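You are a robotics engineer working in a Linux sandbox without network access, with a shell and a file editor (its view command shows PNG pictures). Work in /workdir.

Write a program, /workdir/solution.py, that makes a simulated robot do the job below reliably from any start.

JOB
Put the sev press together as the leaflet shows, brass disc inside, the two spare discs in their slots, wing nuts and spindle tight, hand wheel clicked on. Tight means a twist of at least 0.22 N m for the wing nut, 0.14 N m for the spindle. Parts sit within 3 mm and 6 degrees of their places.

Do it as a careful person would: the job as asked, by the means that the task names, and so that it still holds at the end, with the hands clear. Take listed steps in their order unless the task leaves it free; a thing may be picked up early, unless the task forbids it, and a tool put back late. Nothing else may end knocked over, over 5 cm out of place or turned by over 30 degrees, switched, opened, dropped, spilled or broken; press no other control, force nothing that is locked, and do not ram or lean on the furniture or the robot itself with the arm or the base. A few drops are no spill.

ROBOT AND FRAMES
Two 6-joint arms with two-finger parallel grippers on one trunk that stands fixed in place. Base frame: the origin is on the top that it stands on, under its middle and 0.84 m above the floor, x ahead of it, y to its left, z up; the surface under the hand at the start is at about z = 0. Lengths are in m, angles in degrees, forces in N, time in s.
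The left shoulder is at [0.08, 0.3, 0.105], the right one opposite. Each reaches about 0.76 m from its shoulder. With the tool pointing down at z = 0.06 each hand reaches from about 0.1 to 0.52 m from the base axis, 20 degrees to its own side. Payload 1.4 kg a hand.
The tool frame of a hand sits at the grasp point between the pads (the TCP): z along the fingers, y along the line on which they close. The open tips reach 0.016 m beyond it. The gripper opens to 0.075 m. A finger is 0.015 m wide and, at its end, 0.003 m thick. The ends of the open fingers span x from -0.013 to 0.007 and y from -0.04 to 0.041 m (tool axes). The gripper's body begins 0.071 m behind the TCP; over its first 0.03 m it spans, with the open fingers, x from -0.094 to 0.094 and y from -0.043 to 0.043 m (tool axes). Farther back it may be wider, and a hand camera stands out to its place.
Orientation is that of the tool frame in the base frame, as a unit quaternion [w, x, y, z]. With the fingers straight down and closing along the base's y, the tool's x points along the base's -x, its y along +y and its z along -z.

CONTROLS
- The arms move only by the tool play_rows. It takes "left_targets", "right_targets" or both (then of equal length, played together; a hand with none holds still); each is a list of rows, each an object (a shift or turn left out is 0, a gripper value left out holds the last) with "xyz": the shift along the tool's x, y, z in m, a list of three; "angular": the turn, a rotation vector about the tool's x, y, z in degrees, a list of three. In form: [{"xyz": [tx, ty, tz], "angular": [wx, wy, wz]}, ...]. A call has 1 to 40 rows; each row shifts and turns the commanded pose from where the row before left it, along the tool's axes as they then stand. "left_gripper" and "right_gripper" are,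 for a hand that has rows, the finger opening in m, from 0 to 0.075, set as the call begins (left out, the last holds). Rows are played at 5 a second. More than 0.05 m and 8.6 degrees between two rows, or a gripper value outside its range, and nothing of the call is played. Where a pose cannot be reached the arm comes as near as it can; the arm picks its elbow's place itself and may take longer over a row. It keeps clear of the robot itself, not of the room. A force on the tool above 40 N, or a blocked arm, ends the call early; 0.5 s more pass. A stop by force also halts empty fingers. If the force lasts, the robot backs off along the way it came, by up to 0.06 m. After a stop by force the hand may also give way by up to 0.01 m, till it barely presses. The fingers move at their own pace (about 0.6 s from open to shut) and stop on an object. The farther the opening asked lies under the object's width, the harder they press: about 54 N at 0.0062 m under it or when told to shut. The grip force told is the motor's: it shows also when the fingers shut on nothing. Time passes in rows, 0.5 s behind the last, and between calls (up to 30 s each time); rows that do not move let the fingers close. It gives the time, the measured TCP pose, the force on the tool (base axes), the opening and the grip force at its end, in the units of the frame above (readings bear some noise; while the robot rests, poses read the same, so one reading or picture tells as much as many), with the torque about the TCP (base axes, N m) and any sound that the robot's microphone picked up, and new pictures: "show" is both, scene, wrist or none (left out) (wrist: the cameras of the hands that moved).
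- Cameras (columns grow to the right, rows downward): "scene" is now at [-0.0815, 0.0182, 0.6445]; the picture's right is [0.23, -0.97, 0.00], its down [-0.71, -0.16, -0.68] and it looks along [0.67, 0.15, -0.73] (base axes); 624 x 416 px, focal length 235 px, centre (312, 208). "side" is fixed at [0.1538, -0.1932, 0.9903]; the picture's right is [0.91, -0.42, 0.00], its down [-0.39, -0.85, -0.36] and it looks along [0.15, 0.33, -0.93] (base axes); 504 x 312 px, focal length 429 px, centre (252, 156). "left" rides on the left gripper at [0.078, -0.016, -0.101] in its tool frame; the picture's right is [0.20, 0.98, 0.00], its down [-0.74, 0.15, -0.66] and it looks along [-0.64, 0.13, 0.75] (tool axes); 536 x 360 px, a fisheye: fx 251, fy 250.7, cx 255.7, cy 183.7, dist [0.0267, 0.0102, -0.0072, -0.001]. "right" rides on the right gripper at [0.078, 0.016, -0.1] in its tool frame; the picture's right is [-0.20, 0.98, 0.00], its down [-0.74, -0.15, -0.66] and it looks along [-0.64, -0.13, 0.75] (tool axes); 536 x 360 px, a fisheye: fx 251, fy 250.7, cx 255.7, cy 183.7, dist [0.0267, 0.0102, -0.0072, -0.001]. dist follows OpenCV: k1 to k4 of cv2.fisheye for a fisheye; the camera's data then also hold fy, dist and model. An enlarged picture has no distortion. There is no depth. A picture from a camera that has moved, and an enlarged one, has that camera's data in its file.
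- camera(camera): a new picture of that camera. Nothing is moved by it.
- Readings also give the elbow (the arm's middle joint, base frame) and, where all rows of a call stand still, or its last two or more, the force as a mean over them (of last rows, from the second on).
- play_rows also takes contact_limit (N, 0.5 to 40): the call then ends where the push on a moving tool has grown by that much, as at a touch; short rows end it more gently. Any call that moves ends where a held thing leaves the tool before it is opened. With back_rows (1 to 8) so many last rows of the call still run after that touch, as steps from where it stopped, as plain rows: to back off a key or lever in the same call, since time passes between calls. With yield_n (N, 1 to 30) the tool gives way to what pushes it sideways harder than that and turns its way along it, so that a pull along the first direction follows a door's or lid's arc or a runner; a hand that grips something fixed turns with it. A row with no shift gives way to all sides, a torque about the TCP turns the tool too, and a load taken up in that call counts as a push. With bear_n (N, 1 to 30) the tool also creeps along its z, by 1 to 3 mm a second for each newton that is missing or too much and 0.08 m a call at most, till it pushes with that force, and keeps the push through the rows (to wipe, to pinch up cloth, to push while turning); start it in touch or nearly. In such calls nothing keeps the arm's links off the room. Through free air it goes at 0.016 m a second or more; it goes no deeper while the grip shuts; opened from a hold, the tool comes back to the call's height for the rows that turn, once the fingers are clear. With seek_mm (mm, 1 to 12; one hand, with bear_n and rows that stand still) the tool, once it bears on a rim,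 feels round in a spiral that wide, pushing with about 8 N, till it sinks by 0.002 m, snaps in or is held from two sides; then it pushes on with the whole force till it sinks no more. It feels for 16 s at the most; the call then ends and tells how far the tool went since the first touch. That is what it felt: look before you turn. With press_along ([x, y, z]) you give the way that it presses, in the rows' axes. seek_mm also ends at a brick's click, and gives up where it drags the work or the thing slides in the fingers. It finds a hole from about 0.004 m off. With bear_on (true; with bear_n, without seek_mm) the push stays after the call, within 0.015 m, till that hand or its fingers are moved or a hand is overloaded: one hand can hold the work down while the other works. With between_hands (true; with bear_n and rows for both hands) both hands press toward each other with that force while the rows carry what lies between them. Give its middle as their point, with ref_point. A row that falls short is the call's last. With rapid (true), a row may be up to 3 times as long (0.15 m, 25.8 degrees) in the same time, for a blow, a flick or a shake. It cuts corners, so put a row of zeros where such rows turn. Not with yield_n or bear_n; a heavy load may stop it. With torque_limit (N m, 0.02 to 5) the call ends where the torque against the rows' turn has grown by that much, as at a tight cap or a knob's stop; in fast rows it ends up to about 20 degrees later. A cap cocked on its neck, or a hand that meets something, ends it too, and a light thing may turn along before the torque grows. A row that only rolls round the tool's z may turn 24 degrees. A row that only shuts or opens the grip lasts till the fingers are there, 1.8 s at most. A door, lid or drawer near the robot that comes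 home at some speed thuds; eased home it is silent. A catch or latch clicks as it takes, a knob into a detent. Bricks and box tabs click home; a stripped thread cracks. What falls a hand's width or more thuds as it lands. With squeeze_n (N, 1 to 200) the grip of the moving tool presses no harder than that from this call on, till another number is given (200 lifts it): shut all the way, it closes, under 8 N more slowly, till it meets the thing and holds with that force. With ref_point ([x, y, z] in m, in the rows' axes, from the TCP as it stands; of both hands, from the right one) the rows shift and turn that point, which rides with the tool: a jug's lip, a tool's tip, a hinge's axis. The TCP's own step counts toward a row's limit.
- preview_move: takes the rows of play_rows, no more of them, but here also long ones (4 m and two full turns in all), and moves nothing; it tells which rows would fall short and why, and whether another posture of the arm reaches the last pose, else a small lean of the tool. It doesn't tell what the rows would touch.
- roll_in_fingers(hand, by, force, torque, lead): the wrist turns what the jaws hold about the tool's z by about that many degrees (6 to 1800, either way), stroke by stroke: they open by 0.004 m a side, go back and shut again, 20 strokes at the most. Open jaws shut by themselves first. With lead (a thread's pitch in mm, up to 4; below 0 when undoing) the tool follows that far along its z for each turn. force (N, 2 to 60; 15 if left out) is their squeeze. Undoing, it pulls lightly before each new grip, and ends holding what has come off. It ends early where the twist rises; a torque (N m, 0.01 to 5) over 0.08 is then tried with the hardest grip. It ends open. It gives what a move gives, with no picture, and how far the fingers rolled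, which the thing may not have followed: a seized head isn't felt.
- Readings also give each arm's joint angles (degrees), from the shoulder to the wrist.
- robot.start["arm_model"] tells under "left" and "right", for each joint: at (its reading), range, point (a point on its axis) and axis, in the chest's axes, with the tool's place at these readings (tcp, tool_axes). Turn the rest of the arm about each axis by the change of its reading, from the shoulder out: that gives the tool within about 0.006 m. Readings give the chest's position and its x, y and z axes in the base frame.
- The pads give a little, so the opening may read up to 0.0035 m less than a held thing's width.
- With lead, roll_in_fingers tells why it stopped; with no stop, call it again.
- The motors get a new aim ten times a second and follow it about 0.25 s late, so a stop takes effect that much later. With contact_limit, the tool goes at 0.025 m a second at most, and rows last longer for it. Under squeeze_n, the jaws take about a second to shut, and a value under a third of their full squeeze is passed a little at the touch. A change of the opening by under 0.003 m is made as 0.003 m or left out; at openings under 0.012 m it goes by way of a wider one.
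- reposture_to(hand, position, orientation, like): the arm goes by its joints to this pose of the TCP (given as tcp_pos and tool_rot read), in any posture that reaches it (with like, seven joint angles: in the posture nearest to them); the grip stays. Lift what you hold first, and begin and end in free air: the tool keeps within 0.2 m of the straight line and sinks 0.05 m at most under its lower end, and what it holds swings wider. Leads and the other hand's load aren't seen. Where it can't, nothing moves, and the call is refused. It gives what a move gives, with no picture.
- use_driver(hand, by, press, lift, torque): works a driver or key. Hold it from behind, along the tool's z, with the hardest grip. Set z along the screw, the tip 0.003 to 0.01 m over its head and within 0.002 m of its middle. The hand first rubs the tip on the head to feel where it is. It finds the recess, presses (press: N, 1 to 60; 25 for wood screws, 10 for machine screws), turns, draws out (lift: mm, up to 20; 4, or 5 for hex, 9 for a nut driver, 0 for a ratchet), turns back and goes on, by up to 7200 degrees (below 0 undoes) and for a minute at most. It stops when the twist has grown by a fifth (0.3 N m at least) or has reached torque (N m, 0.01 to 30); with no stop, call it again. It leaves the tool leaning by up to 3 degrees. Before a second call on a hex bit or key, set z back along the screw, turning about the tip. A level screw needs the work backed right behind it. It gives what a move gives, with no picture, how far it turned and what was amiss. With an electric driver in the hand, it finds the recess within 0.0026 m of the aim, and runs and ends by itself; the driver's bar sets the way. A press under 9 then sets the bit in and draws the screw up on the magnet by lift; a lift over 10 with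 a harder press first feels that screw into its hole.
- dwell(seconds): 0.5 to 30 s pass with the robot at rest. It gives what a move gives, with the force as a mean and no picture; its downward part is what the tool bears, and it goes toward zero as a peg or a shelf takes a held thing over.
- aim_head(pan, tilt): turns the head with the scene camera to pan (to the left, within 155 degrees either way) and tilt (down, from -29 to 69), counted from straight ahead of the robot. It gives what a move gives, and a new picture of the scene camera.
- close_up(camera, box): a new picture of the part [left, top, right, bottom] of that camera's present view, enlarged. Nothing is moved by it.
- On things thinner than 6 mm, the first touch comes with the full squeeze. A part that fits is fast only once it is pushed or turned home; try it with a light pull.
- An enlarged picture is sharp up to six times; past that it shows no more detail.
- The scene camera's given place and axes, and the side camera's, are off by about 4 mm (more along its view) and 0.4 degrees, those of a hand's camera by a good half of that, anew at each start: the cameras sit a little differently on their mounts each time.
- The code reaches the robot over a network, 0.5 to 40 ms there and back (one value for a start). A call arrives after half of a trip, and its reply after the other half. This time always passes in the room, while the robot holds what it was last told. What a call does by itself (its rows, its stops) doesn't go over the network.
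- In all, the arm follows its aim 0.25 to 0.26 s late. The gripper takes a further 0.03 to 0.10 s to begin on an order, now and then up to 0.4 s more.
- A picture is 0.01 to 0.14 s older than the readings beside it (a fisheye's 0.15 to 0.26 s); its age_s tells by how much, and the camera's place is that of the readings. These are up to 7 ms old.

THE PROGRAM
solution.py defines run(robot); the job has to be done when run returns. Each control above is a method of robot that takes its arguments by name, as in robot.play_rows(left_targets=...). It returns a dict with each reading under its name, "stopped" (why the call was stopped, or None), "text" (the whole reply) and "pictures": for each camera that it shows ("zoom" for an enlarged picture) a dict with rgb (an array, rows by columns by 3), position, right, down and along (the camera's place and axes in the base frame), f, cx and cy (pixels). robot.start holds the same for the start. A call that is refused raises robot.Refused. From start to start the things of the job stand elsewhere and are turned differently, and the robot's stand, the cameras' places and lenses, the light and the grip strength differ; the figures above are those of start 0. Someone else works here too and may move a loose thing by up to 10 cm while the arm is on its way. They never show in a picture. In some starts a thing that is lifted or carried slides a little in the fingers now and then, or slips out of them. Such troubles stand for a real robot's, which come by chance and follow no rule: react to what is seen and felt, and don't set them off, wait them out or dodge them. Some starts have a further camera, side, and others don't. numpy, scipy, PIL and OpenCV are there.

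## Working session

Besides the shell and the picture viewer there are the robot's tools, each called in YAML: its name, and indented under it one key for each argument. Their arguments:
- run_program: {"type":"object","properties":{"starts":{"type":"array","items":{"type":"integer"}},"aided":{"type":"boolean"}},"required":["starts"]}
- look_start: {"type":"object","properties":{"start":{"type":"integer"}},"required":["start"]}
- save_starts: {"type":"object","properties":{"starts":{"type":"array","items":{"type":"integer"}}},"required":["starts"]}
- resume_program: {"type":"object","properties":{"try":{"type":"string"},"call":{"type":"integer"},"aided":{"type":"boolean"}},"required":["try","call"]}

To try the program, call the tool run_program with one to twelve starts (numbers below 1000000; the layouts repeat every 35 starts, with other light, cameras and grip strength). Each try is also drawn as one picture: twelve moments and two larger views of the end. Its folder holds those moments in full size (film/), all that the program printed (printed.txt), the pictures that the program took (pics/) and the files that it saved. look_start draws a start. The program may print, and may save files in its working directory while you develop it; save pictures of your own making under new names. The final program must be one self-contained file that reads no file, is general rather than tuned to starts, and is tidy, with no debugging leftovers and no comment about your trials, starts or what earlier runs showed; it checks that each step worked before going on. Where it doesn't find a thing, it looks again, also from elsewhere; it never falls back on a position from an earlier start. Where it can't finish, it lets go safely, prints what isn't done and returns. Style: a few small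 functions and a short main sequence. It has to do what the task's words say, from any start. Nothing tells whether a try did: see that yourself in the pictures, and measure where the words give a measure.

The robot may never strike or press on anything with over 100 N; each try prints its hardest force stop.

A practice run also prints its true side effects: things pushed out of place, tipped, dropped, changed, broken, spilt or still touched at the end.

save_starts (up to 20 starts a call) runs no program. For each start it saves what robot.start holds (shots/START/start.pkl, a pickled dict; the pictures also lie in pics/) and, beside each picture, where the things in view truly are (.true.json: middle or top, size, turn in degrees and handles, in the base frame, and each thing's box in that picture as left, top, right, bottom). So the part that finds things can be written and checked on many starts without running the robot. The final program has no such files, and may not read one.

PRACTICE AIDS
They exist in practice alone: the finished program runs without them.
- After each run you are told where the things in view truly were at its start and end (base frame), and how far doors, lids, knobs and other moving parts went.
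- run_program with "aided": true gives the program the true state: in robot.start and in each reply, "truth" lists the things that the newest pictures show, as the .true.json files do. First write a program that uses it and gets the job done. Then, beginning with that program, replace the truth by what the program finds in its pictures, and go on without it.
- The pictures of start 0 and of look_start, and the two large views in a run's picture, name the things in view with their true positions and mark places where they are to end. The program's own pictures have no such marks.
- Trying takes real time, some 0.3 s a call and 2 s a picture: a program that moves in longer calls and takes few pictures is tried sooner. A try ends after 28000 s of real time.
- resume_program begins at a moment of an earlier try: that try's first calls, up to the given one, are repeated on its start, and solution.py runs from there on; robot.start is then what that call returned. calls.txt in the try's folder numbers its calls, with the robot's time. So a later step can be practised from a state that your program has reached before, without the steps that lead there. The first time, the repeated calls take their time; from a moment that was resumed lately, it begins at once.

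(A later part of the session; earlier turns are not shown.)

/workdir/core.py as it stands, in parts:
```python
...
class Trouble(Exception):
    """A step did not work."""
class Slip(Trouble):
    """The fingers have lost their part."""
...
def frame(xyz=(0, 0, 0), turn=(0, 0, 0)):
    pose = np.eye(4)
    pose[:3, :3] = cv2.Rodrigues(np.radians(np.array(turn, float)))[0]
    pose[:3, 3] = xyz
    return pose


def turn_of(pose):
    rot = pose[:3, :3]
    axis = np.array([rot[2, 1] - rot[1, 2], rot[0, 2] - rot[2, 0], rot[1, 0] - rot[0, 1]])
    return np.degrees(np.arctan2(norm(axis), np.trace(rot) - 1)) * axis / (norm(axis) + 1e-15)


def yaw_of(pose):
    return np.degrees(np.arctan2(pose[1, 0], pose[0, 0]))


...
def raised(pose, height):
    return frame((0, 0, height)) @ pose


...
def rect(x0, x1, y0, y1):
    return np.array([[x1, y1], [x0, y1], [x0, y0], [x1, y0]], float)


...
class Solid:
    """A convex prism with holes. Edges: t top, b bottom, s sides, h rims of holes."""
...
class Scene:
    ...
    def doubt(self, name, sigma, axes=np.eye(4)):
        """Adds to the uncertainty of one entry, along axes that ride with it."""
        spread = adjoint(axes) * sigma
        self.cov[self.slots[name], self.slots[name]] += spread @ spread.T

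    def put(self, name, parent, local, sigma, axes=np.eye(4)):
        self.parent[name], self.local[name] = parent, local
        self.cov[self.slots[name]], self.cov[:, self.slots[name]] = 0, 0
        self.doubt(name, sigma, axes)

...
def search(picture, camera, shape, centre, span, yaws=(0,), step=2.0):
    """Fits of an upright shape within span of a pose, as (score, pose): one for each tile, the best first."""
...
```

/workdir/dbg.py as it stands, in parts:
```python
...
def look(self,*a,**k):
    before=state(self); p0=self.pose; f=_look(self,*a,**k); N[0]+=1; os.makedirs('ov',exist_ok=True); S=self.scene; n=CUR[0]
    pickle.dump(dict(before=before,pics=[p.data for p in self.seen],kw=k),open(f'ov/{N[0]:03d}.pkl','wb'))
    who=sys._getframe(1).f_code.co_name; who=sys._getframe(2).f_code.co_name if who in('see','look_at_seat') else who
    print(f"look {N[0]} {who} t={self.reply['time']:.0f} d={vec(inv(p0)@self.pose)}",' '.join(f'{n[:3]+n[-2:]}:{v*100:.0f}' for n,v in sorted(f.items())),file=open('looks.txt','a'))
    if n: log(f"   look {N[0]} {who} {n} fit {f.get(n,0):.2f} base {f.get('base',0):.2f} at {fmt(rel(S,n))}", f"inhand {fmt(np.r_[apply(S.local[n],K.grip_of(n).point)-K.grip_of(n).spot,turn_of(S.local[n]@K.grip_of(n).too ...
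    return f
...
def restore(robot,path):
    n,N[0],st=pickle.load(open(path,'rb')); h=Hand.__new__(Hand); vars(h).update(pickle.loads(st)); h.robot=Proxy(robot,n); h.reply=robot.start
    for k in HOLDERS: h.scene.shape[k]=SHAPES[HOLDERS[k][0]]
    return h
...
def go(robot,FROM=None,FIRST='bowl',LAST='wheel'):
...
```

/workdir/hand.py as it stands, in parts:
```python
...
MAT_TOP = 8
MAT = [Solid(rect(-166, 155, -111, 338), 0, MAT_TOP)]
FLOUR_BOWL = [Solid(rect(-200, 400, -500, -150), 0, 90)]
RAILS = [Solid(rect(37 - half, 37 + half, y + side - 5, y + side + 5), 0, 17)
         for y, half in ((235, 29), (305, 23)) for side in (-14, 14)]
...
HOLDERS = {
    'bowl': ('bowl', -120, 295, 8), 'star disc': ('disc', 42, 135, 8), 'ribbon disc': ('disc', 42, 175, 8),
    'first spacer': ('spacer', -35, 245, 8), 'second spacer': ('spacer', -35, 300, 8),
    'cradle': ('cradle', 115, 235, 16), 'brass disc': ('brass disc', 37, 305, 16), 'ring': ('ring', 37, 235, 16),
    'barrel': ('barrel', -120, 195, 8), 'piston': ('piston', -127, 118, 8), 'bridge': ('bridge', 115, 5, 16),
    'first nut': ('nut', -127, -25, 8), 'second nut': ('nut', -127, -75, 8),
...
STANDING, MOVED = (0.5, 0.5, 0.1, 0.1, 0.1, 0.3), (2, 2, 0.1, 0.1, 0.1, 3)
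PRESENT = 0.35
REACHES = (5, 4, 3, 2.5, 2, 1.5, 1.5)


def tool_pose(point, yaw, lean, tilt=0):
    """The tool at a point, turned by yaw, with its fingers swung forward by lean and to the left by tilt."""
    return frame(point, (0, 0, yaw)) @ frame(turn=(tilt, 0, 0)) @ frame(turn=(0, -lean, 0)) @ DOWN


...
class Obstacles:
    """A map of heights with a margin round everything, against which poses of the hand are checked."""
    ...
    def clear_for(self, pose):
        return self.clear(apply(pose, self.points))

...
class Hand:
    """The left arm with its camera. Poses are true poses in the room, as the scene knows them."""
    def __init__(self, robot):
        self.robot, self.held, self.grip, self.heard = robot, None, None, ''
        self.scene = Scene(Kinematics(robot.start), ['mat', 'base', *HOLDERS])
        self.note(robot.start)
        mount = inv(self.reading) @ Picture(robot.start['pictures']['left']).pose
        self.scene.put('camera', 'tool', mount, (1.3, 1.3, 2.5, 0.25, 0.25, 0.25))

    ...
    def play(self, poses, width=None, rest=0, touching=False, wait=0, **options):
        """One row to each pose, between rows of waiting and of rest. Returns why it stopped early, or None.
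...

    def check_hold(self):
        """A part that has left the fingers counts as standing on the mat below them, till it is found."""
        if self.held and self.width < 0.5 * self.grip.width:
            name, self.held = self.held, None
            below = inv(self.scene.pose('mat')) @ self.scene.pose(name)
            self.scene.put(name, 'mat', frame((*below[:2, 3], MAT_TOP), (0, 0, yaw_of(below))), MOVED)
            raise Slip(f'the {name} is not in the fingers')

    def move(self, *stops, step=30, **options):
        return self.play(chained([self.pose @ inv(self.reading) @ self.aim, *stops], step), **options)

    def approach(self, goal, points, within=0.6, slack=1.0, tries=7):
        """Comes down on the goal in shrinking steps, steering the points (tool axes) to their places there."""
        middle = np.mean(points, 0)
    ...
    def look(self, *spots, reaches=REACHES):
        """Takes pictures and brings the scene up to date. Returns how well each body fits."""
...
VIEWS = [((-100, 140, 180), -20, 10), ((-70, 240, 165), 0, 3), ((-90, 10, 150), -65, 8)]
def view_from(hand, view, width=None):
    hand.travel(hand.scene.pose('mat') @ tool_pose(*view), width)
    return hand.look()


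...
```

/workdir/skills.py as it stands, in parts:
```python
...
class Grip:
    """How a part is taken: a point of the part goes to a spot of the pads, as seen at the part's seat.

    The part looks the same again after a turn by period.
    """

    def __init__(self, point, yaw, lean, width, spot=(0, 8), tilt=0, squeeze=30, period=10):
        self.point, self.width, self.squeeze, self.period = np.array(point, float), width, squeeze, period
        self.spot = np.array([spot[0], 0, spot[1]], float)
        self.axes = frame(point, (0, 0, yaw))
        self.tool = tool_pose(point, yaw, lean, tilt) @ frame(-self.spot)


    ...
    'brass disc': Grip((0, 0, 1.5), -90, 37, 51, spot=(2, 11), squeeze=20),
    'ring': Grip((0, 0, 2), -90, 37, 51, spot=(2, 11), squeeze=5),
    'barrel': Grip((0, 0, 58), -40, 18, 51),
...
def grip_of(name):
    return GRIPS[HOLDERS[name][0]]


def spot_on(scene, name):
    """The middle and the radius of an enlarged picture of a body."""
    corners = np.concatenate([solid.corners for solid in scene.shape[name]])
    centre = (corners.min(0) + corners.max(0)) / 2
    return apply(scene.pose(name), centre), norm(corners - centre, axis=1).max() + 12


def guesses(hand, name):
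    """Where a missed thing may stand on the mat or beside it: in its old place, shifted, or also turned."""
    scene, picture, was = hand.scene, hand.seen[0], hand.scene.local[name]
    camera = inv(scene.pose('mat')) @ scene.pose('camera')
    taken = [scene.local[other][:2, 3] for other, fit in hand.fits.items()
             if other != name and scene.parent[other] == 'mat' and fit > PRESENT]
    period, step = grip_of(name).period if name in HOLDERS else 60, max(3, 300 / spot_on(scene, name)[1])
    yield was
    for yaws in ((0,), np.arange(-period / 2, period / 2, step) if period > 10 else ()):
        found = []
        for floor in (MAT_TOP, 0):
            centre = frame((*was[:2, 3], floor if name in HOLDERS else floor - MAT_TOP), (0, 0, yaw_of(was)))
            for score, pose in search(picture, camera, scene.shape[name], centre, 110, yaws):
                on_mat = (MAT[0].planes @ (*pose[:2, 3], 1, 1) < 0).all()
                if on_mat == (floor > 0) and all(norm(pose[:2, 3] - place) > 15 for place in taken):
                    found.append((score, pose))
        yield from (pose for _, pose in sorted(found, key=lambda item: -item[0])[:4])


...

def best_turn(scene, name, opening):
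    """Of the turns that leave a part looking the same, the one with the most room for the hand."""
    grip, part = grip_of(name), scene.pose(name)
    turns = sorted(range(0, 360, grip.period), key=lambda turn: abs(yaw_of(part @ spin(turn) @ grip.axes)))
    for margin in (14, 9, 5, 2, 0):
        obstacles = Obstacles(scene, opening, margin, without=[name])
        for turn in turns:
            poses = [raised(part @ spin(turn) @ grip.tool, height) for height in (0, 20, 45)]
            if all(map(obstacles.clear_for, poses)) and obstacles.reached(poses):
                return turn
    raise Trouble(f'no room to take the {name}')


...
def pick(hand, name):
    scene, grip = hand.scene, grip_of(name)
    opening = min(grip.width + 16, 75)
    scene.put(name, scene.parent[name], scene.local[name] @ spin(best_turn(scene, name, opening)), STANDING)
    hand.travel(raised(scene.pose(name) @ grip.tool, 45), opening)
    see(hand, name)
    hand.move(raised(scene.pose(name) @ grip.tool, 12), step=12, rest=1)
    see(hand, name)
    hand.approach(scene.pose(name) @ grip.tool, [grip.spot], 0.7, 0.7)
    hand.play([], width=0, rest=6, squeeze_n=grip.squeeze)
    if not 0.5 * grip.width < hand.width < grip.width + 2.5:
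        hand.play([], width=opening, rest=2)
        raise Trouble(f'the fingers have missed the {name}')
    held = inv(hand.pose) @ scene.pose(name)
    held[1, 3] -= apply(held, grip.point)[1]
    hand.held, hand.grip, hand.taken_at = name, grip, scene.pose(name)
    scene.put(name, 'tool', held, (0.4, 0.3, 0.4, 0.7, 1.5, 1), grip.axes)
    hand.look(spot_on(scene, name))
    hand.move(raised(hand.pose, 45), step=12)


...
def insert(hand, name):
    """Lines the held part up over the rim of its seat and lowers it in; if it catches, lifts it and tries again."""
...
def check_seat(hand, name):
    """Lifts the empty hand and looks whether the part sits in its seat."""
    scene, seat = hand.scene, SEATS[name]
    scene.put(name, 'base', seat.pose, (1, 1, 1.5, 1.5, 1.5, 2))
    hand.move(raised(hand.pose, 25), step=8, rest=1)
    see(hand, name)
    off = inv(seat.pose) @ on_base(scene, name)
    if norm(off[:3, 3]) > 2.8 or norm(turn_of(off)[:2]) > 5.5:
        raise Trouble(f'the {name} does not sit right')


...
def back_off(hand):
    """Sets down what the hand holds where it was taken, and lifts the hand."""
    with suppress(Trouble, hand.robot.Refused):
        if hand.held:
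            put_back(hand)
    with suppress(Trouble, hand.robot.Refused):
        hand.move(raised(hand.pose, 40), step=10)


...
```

View /workdir/tmp/a.png

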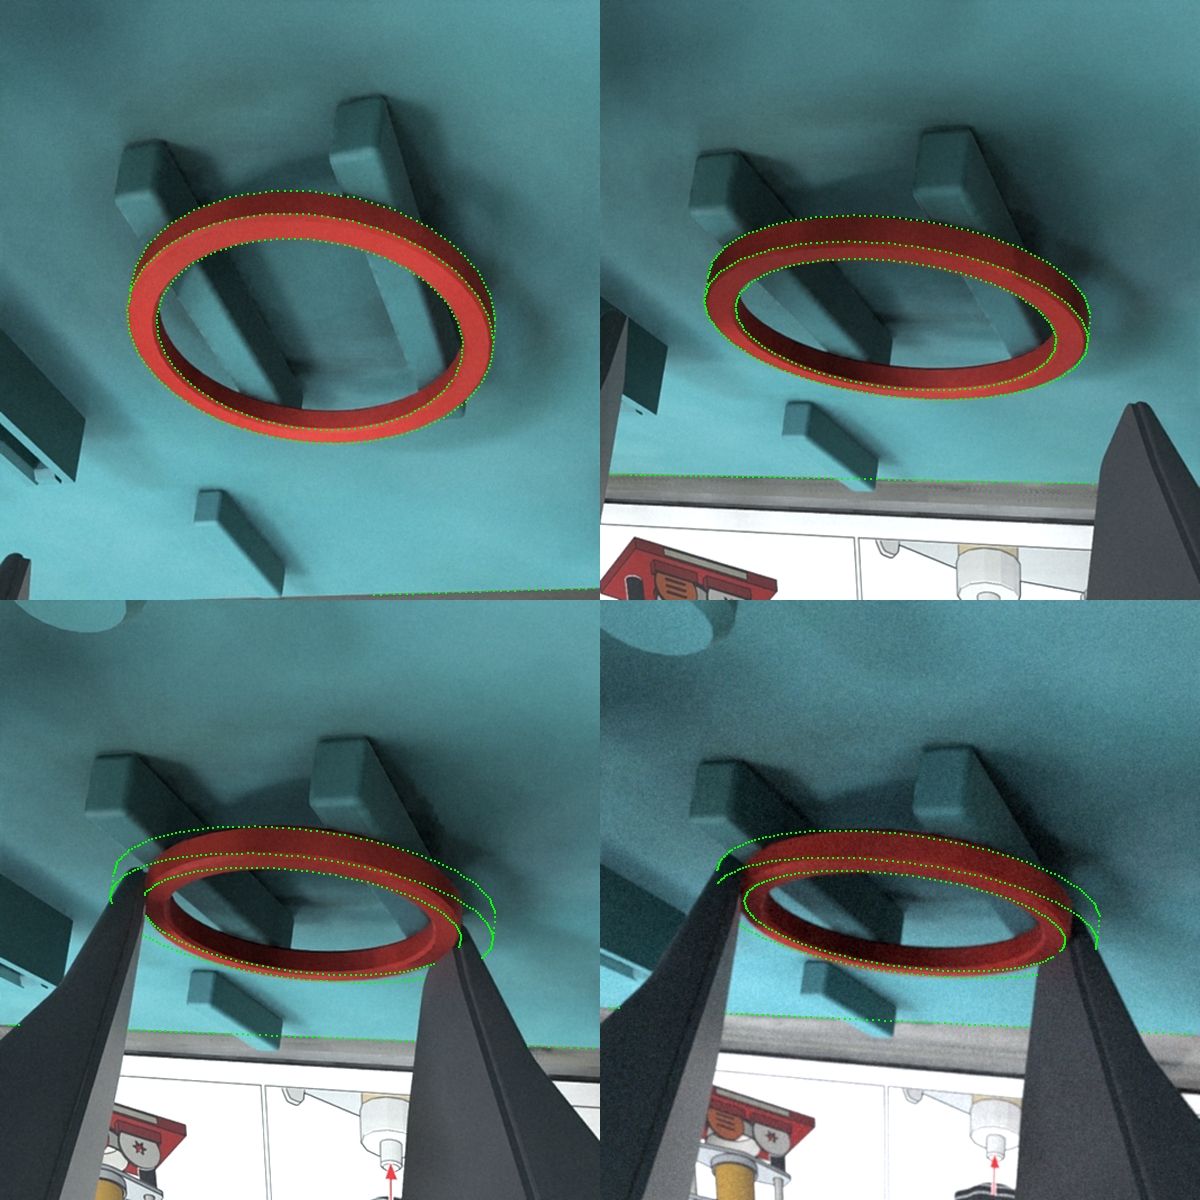

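```bash
cd /workdir; python - <<'E'
s=open('hand.py').read()
i=s.index('    def check_hold'); j=s.index('    def move(self')
s=s[:i]+'''    def check_hold(self):
        if self.held and (self.width < 0.5 * self.grip.width or 'left the tool' in str(self.reply['stopped'])):
            self.lose(self.held)
            raise Slip('it has slipped from the fingers')

    def lose(self, name):
        """A lost part counts as standing below where it was last, till it is found."""
        last = inv(self.scene.pose('mat')) @ self.scene.pose(name)
        self.scene.put(name, 'mat', frame((*last[:2, 3], floor_at(name, last)), (0, 0, yaw_of(last))), MOVED)
        self.held = None
        self.lost.add(name)

'''+s[j:]
s=s.replace("        self.robot, self.held, self.grip, self.heard = robot, None, None, ''\n","        self.robot, self.held, self.grip, self.lost, self.heard = robot, None, None, set(), ''\n")
s=s.replace('''def tool_pose(''','''def floor_at(name, pose):
    """The height at which a thing stands at this place: in its holder, on the mat or beside it."""
    floor = MAT_TOP if (MAT[0].planes @ (*pose[:2, 3], 1, 1) < 0).all() else 0
    if name == 'base':
        return floor - MAT_TOP
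    return HOLDERS[name][3] if norm(pose[:2, 3] - HOLDERS[name][1:3]) < 12 else floor


def tool_pose(''',1)
s=s.replace("""RAILS = [Solid(rect(37 - half, 37 + half, y + side - 5, y + side + 5), 0, 17)""","""RAILS = [Solid(rect(37 - half, 37 + half, y + side - 4, y + side + 4), 0, 17)""")
open('hand.py','w').write(s)

s=open('skills.py').read()
s=s.replace("""    The part looks the same again after a turn by period.
    \"\"\"

    def __init__(self, point, yaw, lean, width, spot=(0, 8), tilt=0, squeeze=30, period=10):
        self.point, self.width, self.squeeze, self.period = np.array(point, float), width, squeeze, period
""","""    The part looks the same again after a turn by period. On a soft part the fingers shut only so far.
    \"\"\"

    def __init__(self, point, yaw, lean, width, spot=(0, 8), tilt=0, squeeze=30, period=10, shut=0):
        self.point, self.width, self.squeeze, self.period, self.shut = np.array(point, float), width, squeeze, period, shut
""")
s=s.replace("'ring': Grip((0, 0, 2), -90, 37, 51, spot=(2, 11), squeeze=5),","'ring': Grip((0, 0, 2.3), -90, 37, 51, spot=(3, 12), shut=47.5),")
s=s.replace("hand.play([], width=0, rest=6, squeeze_n=grip.squeeze)","hand.play([], width=grip.shut, rest=4, squeeze_n=grip.squeeze)")
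i=s.index('def guesses'); j=s.index('def best_turn')
s=s[:i]+'''def guesses(hand, name, picture, yaws):
    """The likeliest places, round its last one, where a missed thing may stand."""
    scene, was = hand.scene, hand.scene.local[name]
    camera = inv(scene.pose('mat')) @ scene.pose('camera')
    taken = [scene.local[other][:2, 3] for other in HOLDERS
             if other != name and scene.parent[other] == 'mat' and hand.fits.get(other, 0) > PRESENT]
    found = []
    for floor in {floor_at(name, frame(place)) for place in ((0, 0, 0), (999, 0, 0), HOLDERS.get(name, (0,) * 4)[1:])}:
        found += [(score, pose) for score, pose in search(picture, camera, scene.shape[name], raised(was, floor - was[2, 3]), 110, yaws)
                  if abs(floor_at(name, pose) - floor) < 1 and all(norm(pose[:2, 3] - place) > 15 for place in taken)]
    return [pose for _, pose in sorted(found, key=lambda item: -item[0])[:4]]


def fit_at(hand, name, pose, sigma):
    hand.scene.put(name, 'mat', pose, sigma)
    return hand.look(spot_on(hand.scene, name)).get(name, 0)


def find_again(hand, name):
    """Looks for a missed thing in enlarged pictures: in its old place, shifted, and also turned. Whether it is found."""
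    scene, picture, was = hand.scene, hand.seen[0], hand.scene.local[name]
    if name not in hand.lost and fit_at(hand, name, was, STANDING) > PRESENT:
        return True
    period = grip_of(name).period if name in HOLDERS else 60
    for yaws in ((0,), np.arange(-period / 2, period / 2, max(3, 300 / spot_on(scene, name)[1]))):
        tried = [(fit_at(hand, name, pose, MOVED), scene.local[name]) for pose in guesses(hand, name, picture, yaws)]
        fit, pose = max(tried, key=lambda item: item[0], default=(0, was))
        scene.put(name, 'mat', pose if fit > SURE else was, STANDING)
        if fit > SURE:
            hand.lost.discard(name)
            return True
    return False


def locate(hand, name):
    """Makes sure from above where the base and the loose parts stand; for this part, also from other sides."""
    scene = hand.scene
    scene.doubt('base', (0.3, 0.3, 0, 0, 0, 0.2))
    for view in VIEWS:
        fits = view_from(hand, view, 20)
        unsure = [thing for thing in ('base', *HOLDERS) if scene.parent[thing] == 'mat'
                  and (fits.get(thing, thing != name) < PRESENT or thing in hand.lost)]
        missed = [thing for thing in unsure if not find_again(hand, thing)]
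        if name not in missed and 'base' not in missed:
            return
    raise Trouble('not in sight: ' + ', '.join(missed))


'''+s[j:]
s=s.replace("""    scene.put(name, 'base', seat.pose, (1, 1, 1.5, 1.5, 1.5, 2))
""","""    scene.put(name, 'base', seat.pose, (1, 1, 0.5, 1.5, 1.5, 2))
""").replace("    if norm(off[:3, 3]) > 2.8 or norm(turn_of(off)[:2]) > 5.5:","    if norm(off[:2, 3]) > 2.8 or abs(off[2, 3]) > 2.5 or norm(turn_of(off)[:2]) > 5.5:")
s=s.replace("""    with suppress(Trouble, hand.robot.Refused):
        hand.move(raised(hand.pose, 40), step=10)
""","""    with suppress(Trouble, hand.robot.Refused):
        if not Obstacles(hand.scene, hand.width, 14).clear_for(hand.pose):
            hand.move(raised(hand.pose, 40), step=10)
""")
open('skills.py','w').write(s)
s=open('hand.py').read()
s=s.replace("PRESENT = 0.35\n","PRESENT, SURE = 0.33, 0.5\n")
open('hand.py','w').write(s)
s=open('dbg.py').read()
s=s.replace("h=Hand.__new__(Hand); vars(h)","h=Hand.__new__(Hand); h.lost=set(); vars(h)").replace("if who in('see','look_at_seat')","if who in('see','look_at_seat','fit_at')")
open('dbg.py','w').write(s)
E
cat > solution.py <<'E'
import sys; sys.path.insert(0,'/workdir')
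import dbg
def run(robot): dbg.go(robot,'024_start9','ring','bridge')
E
```

```text
(no output)
```

resume_program:
  try: "024_start9"
  call: 278

```text
start 9: the program crashed; ended at 294 s after 46 calls; force stops 0; side effects: none; picture: runs/025_start9/film.png
truly, at the start (base frame, m): press base middle [0.345, 0.062, 0.092], turned -87.0 degrees; catch bowl middle [0.216, 0.35, 0.021], turned -87.0 degrees; black spacer middle [0.3, 0.36, 0.033], turned -87.0 degrees; black spacer middle [0.303, 0.305, 0.033], turned -87.0 degrees; disc cradle middle [0.454, 0.304, 0.026], turned -87.0 degrees; brass sev disc middle [0.372, 0.369, 0.018], turned -87.0 degrees; steel star disc middle [0.387, 0.2, 0.033], turned -177.0 degrees; copper ribbon disc middle [0.384, 0.24, 0.033], turned -177.0 degrees; red sealing ring middle [0.376, 0.3, 0.018], turned -87.0 degrees; brass barrel middle [0.221, 0.25, 0.043], turned -87.0 degrees; piston middle [0.219, 0.173, 0.035], turned -87.0 degrees; top bridge middle [0.467, 0.074, 0.025], turned -87.0 degrees; wing nut middle [0.227, 0.03, 0.018], turned 3.0 degrees; wing nut middle [0.23, -0.02, 0.018], turned 3.0 degrees; spindle middle [0.307, 0.245, 0.039], turned -87.0 degrees; black hand wheel middle [0.223, 0.097, 0.02], turned -87.0 degrees
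truly, at the end (base frame, m): press base middle [0.345, 0.062, 0.092], turned -87.0 degrees; catch bowl middle [0.354, 0.064, 0.035], turned 138.0 degrees; black spacer middle [0.349, 0.124, 0.047], turned -117.0 degrees; black spacer middle [0.357, 0.001, 0.047], turned -101.0 degrees; disc cradle middle [0.353, 0.062, 0.081], turned -87.0 degrees; brass sev disc middle [0.353, 0.063, 0.079], turned 94.0 degrees; steel star disc middle [0.302, 0.09, 0.047], turned 93.0 degrees; copper ribbon disc middle [0.306, 0.026, 0.047], turned 94.0 degrees; red sealing ring middle [0.374, 0.3, 0.018], turned -84.0 degrees; brass barrel middle [0.221, 0.25, 0.043], turned -87.0 degrees; piston middle [0.219, 0.173, 0.035], turned -87.0 degrees; top bridge middle [0.467, 0.074, 0.025], turned -87.0 degrees; wing nut middle [0.227, 0.03, 0.018], turned 3.0 degrees; wing nut middle [0.23, -0.02, 0.018], turned 3.0 degrees; spindle middle [0.307, 0.245, 0.039], turned -87.0 degrees; black hand wheel middle [0.223, 0.097, 0.02], turned -87.0 degrees
STOP 316 out of reach
ring: the ring is not where it was thought to be
ring: no room to take the ring
ring: no room to take the ring
ring: no room to take the ring
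Traceback (most recent call last):
  File "solution.py", line 3, in run
    def run(robot): dbg.go(robot,'024_start9','ring','bridge')
                    ~~~~~~^^^^^^^^^^^^^^^^^^^^^^^^^^^^^^^^^^^^
  File "/workdir/dbg.py", line 65, in go
    for n in L[L.index(FIRST):L.index(LAST)+1]: persist(h,n)
                                                ~~~~~~~^^^^^
  File "/workdir/dbg.py", line 55, in persist
    checkpoint(h,name); _persist(h,name); line=f"{name} #{h.robot.n} t{h.reply['time']:.0f} {fmt(rel(h.scene,name))} {h.fits.get(name,0):.2f}"; log('DONE',line)
                        ~~~~~~~~^^^^^^^^
  File "/workdir/skills.py", line 385, in persist
    return mount(hand, name)
  File "/workdir/skills.py", line 358, in mount
    pick(hand, name)
    ~~~~^^^^^^^^^^^^
  File "/workdir/skills.py", line 115, in pick
    scene.put(name, scene.parent[name], scene.local[name] @ spin(best_turn(scene, name, opening)), STANDING)
                                                                 ~~~~~~~~~^^^^^^^^^^^^^^^^^^^^^^
  File "/workdir/skills.py", line 104, in best_turn
    raise Trouble(f'no room to take the {name}')
core.Trouble: no room to take the ring
```

```bash
cd /workdir; grep -v "approach" runs/025_start9/trace.txt | cut -c1-190 | head -60
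```

```text
===== ring 278 real 345
#279 t258 travel n11 tool [-100.0 139.1 179.8 29.9 167.4 -3.1] miss [-0.1 -0.6 -0.3] w19.9/0 F[-0.2 0.4 -0.4] Tz0.02   
   look 54 view_from ring fit 0.77 base 0.60 at [37.0 235.0 15.9 0.1 -0.1 0.0] 
#281 t261 travel n7 tool [36.2 238.0 75.6 36.9 139.0 -11.8] miss [3.4 0.8 1.0] w66.6/0 F[-1.0 0.3 0.7] Tz0.03   
   look 55 pick ring fit 0.93 base 0.57 at [36.8 235.2 15.8 0.1 -0.0 60.0] 
#284 t262 pick n3 tool [31.0 237.3 41.7 37.1 139.0 -12.5] miss [-1.6 -0.4 0.1] w66.6/0 F[-0.1 -0.7 0.4] Tz-0.02   
   look 56 pick ring fit 0.88 base 0.64 at [37.0 235.2 15.8 0.1 0.0 60.0] 
#291 t267 pick n0 tool [33.0 237.9 28.7 37.4 138.9 -12.7] miss  w47.8/1 F[-0.7 -0.4 0.8] Tz0.01   
   look 57 pick ring fit 0.59 base 0.62 at [37.5 235.0 15.3 -0.2 0.6 60.0] inhand [-0.4 -0.0 -0.4 0.1 0.2 -0.4]
#294 t269 pick n4 ring [36.9 235.5 58.6 0.1 1.0 59.9] miss [-0.4 0.5 -1.7] w47.6/0 F[0.1 -0.6 -1.2] Tz0.03   
#295 t274 travel n18 ring [0.0 -0.7 117.2 17.9 -0.6 0.3] miss [-0.1 -0.7 2.2] w47.6/0 F[-2.7 1.8 -0.8] Tz-0.01   
   look 58 bring ring fit 0.16 base 0.79 at [-0.2 0.2 116.8 17.6 -0.8 0.4] inhand [-0.0 0.0 -0.2 0.1 -0.3 -0.3]
#302 t278 dip n2 ring [0.0 -0.3 103.1 17.9 -0.1 -0.1] miss [0.0 -0.2 0.1] w47.6/0 F[0.8 -0.2 0.8] Tz0.03   
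   look 59 dip ring fit 0.48 base 0.77 at [0.5 9.0 96.3 1.1 -3.3 0.0] inhand [11.8 0.1 3.1 -2.7 -17.1 1.0]
#313 t284 dip n1 ring [-0.5 -0.3 95.6 17.6 -0.1 -0.0] miss [0.3 0.9 2.2] w47.6/0 F[-0.1 0.1 -1.0] Tz-0.02   
#314 t285 release n1 ring [-0.4 -0.0 97.6 17.6 -0.1 0.1] miss [0.2 0.3 2.0] w47.6/0 F[-0.3 0.6 0.1] Tz0.0   
#315 t286 release n0 tool [0.7 -14.8 115.4 -126.3 -127.7 5.5] miss  w58.6/0 F[-0.4 -0.1 0.2] Tz-0.02   
#316 t288 check_seat n4 tool [0.1 -13.8 133.8 126.4 127.8 -5.6] miss [-0.6 0.9 -6.6] w58.6/0 F[3.4 -4.1 1.3] Tz0.05 out of reach  
   look 60 check_seat ring fit 0.23 base 0.67 at [1.4 -1.0 81.0 -1.4 -1.3 -0.1] 
#319 t291 travel n12 tool [-100.0 140.6 179.4 29.2 167.1 -2.8] miss [-0.2 0.8 -0.6] w19.6/0 F[-1.4 -0.6 0.6] Tz-0.03   
   look 61 view_from ring fit 0.31 base 0.61 at [1.4 -1.0 81.0 -1.4 -1.3 -0.1] 
#321 t292 travel n1 tool [-100.4 140.1 179.1 29.5 167.6 -2.5] miss [-0.8 0.1 -0.9] w19.6/0 F[-0.2 0.3 0.1] Tz0.03   
   look 62 view_from ring fit 0.30 base 0.59 at [1.4 -1.0 81.0 -1.4 -1.3 -0.2] 
#323 t294 travel n1 tool [-99.4 139.2 180.8 30.0 167.4 -2.4] miss [0.1 -1.0 0.8] w19.6/0 F[-0.2 0.0 0.0] Tz0.04   
   look 63 view_from ring fit 0.31 base 0.59 at [1.4 -1.0 81.0 -1.4 -1.2 -0.2] 
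```

```bash
cd /workdir && ls && wc -l core.py hand.py skills.py dbg.py
```

```text
__pycache__
ba.py
col.py
core.py
dbg.py
dev.py
fing.py
fit.py
geo.py
hand.py
kin.py
mont.py
off.py
old
pics
plan.py
runs
shots
showlog.py
skills.py
solution.py
start0
t1.py
t10.py
t11.py
t12.py
t13.py
t14.py
t15.py
t16.py
t17.py
t18.py
t19.py
t2.py
t20.py
t21.py
t22.py
t23.py
t24.py
t25.py
t26.py
t27.py
t28.py
t29.py
t3.py
t30.py
t31.py
t32.py
t33.py
t34.py
t4.py
t5.py
t6.py
t7.py
t8.py
t9.py
tmp
vis.py
  480 core.py
  307 hand.py
  405 skills.py
   66 dbg.py
 1258 total
```

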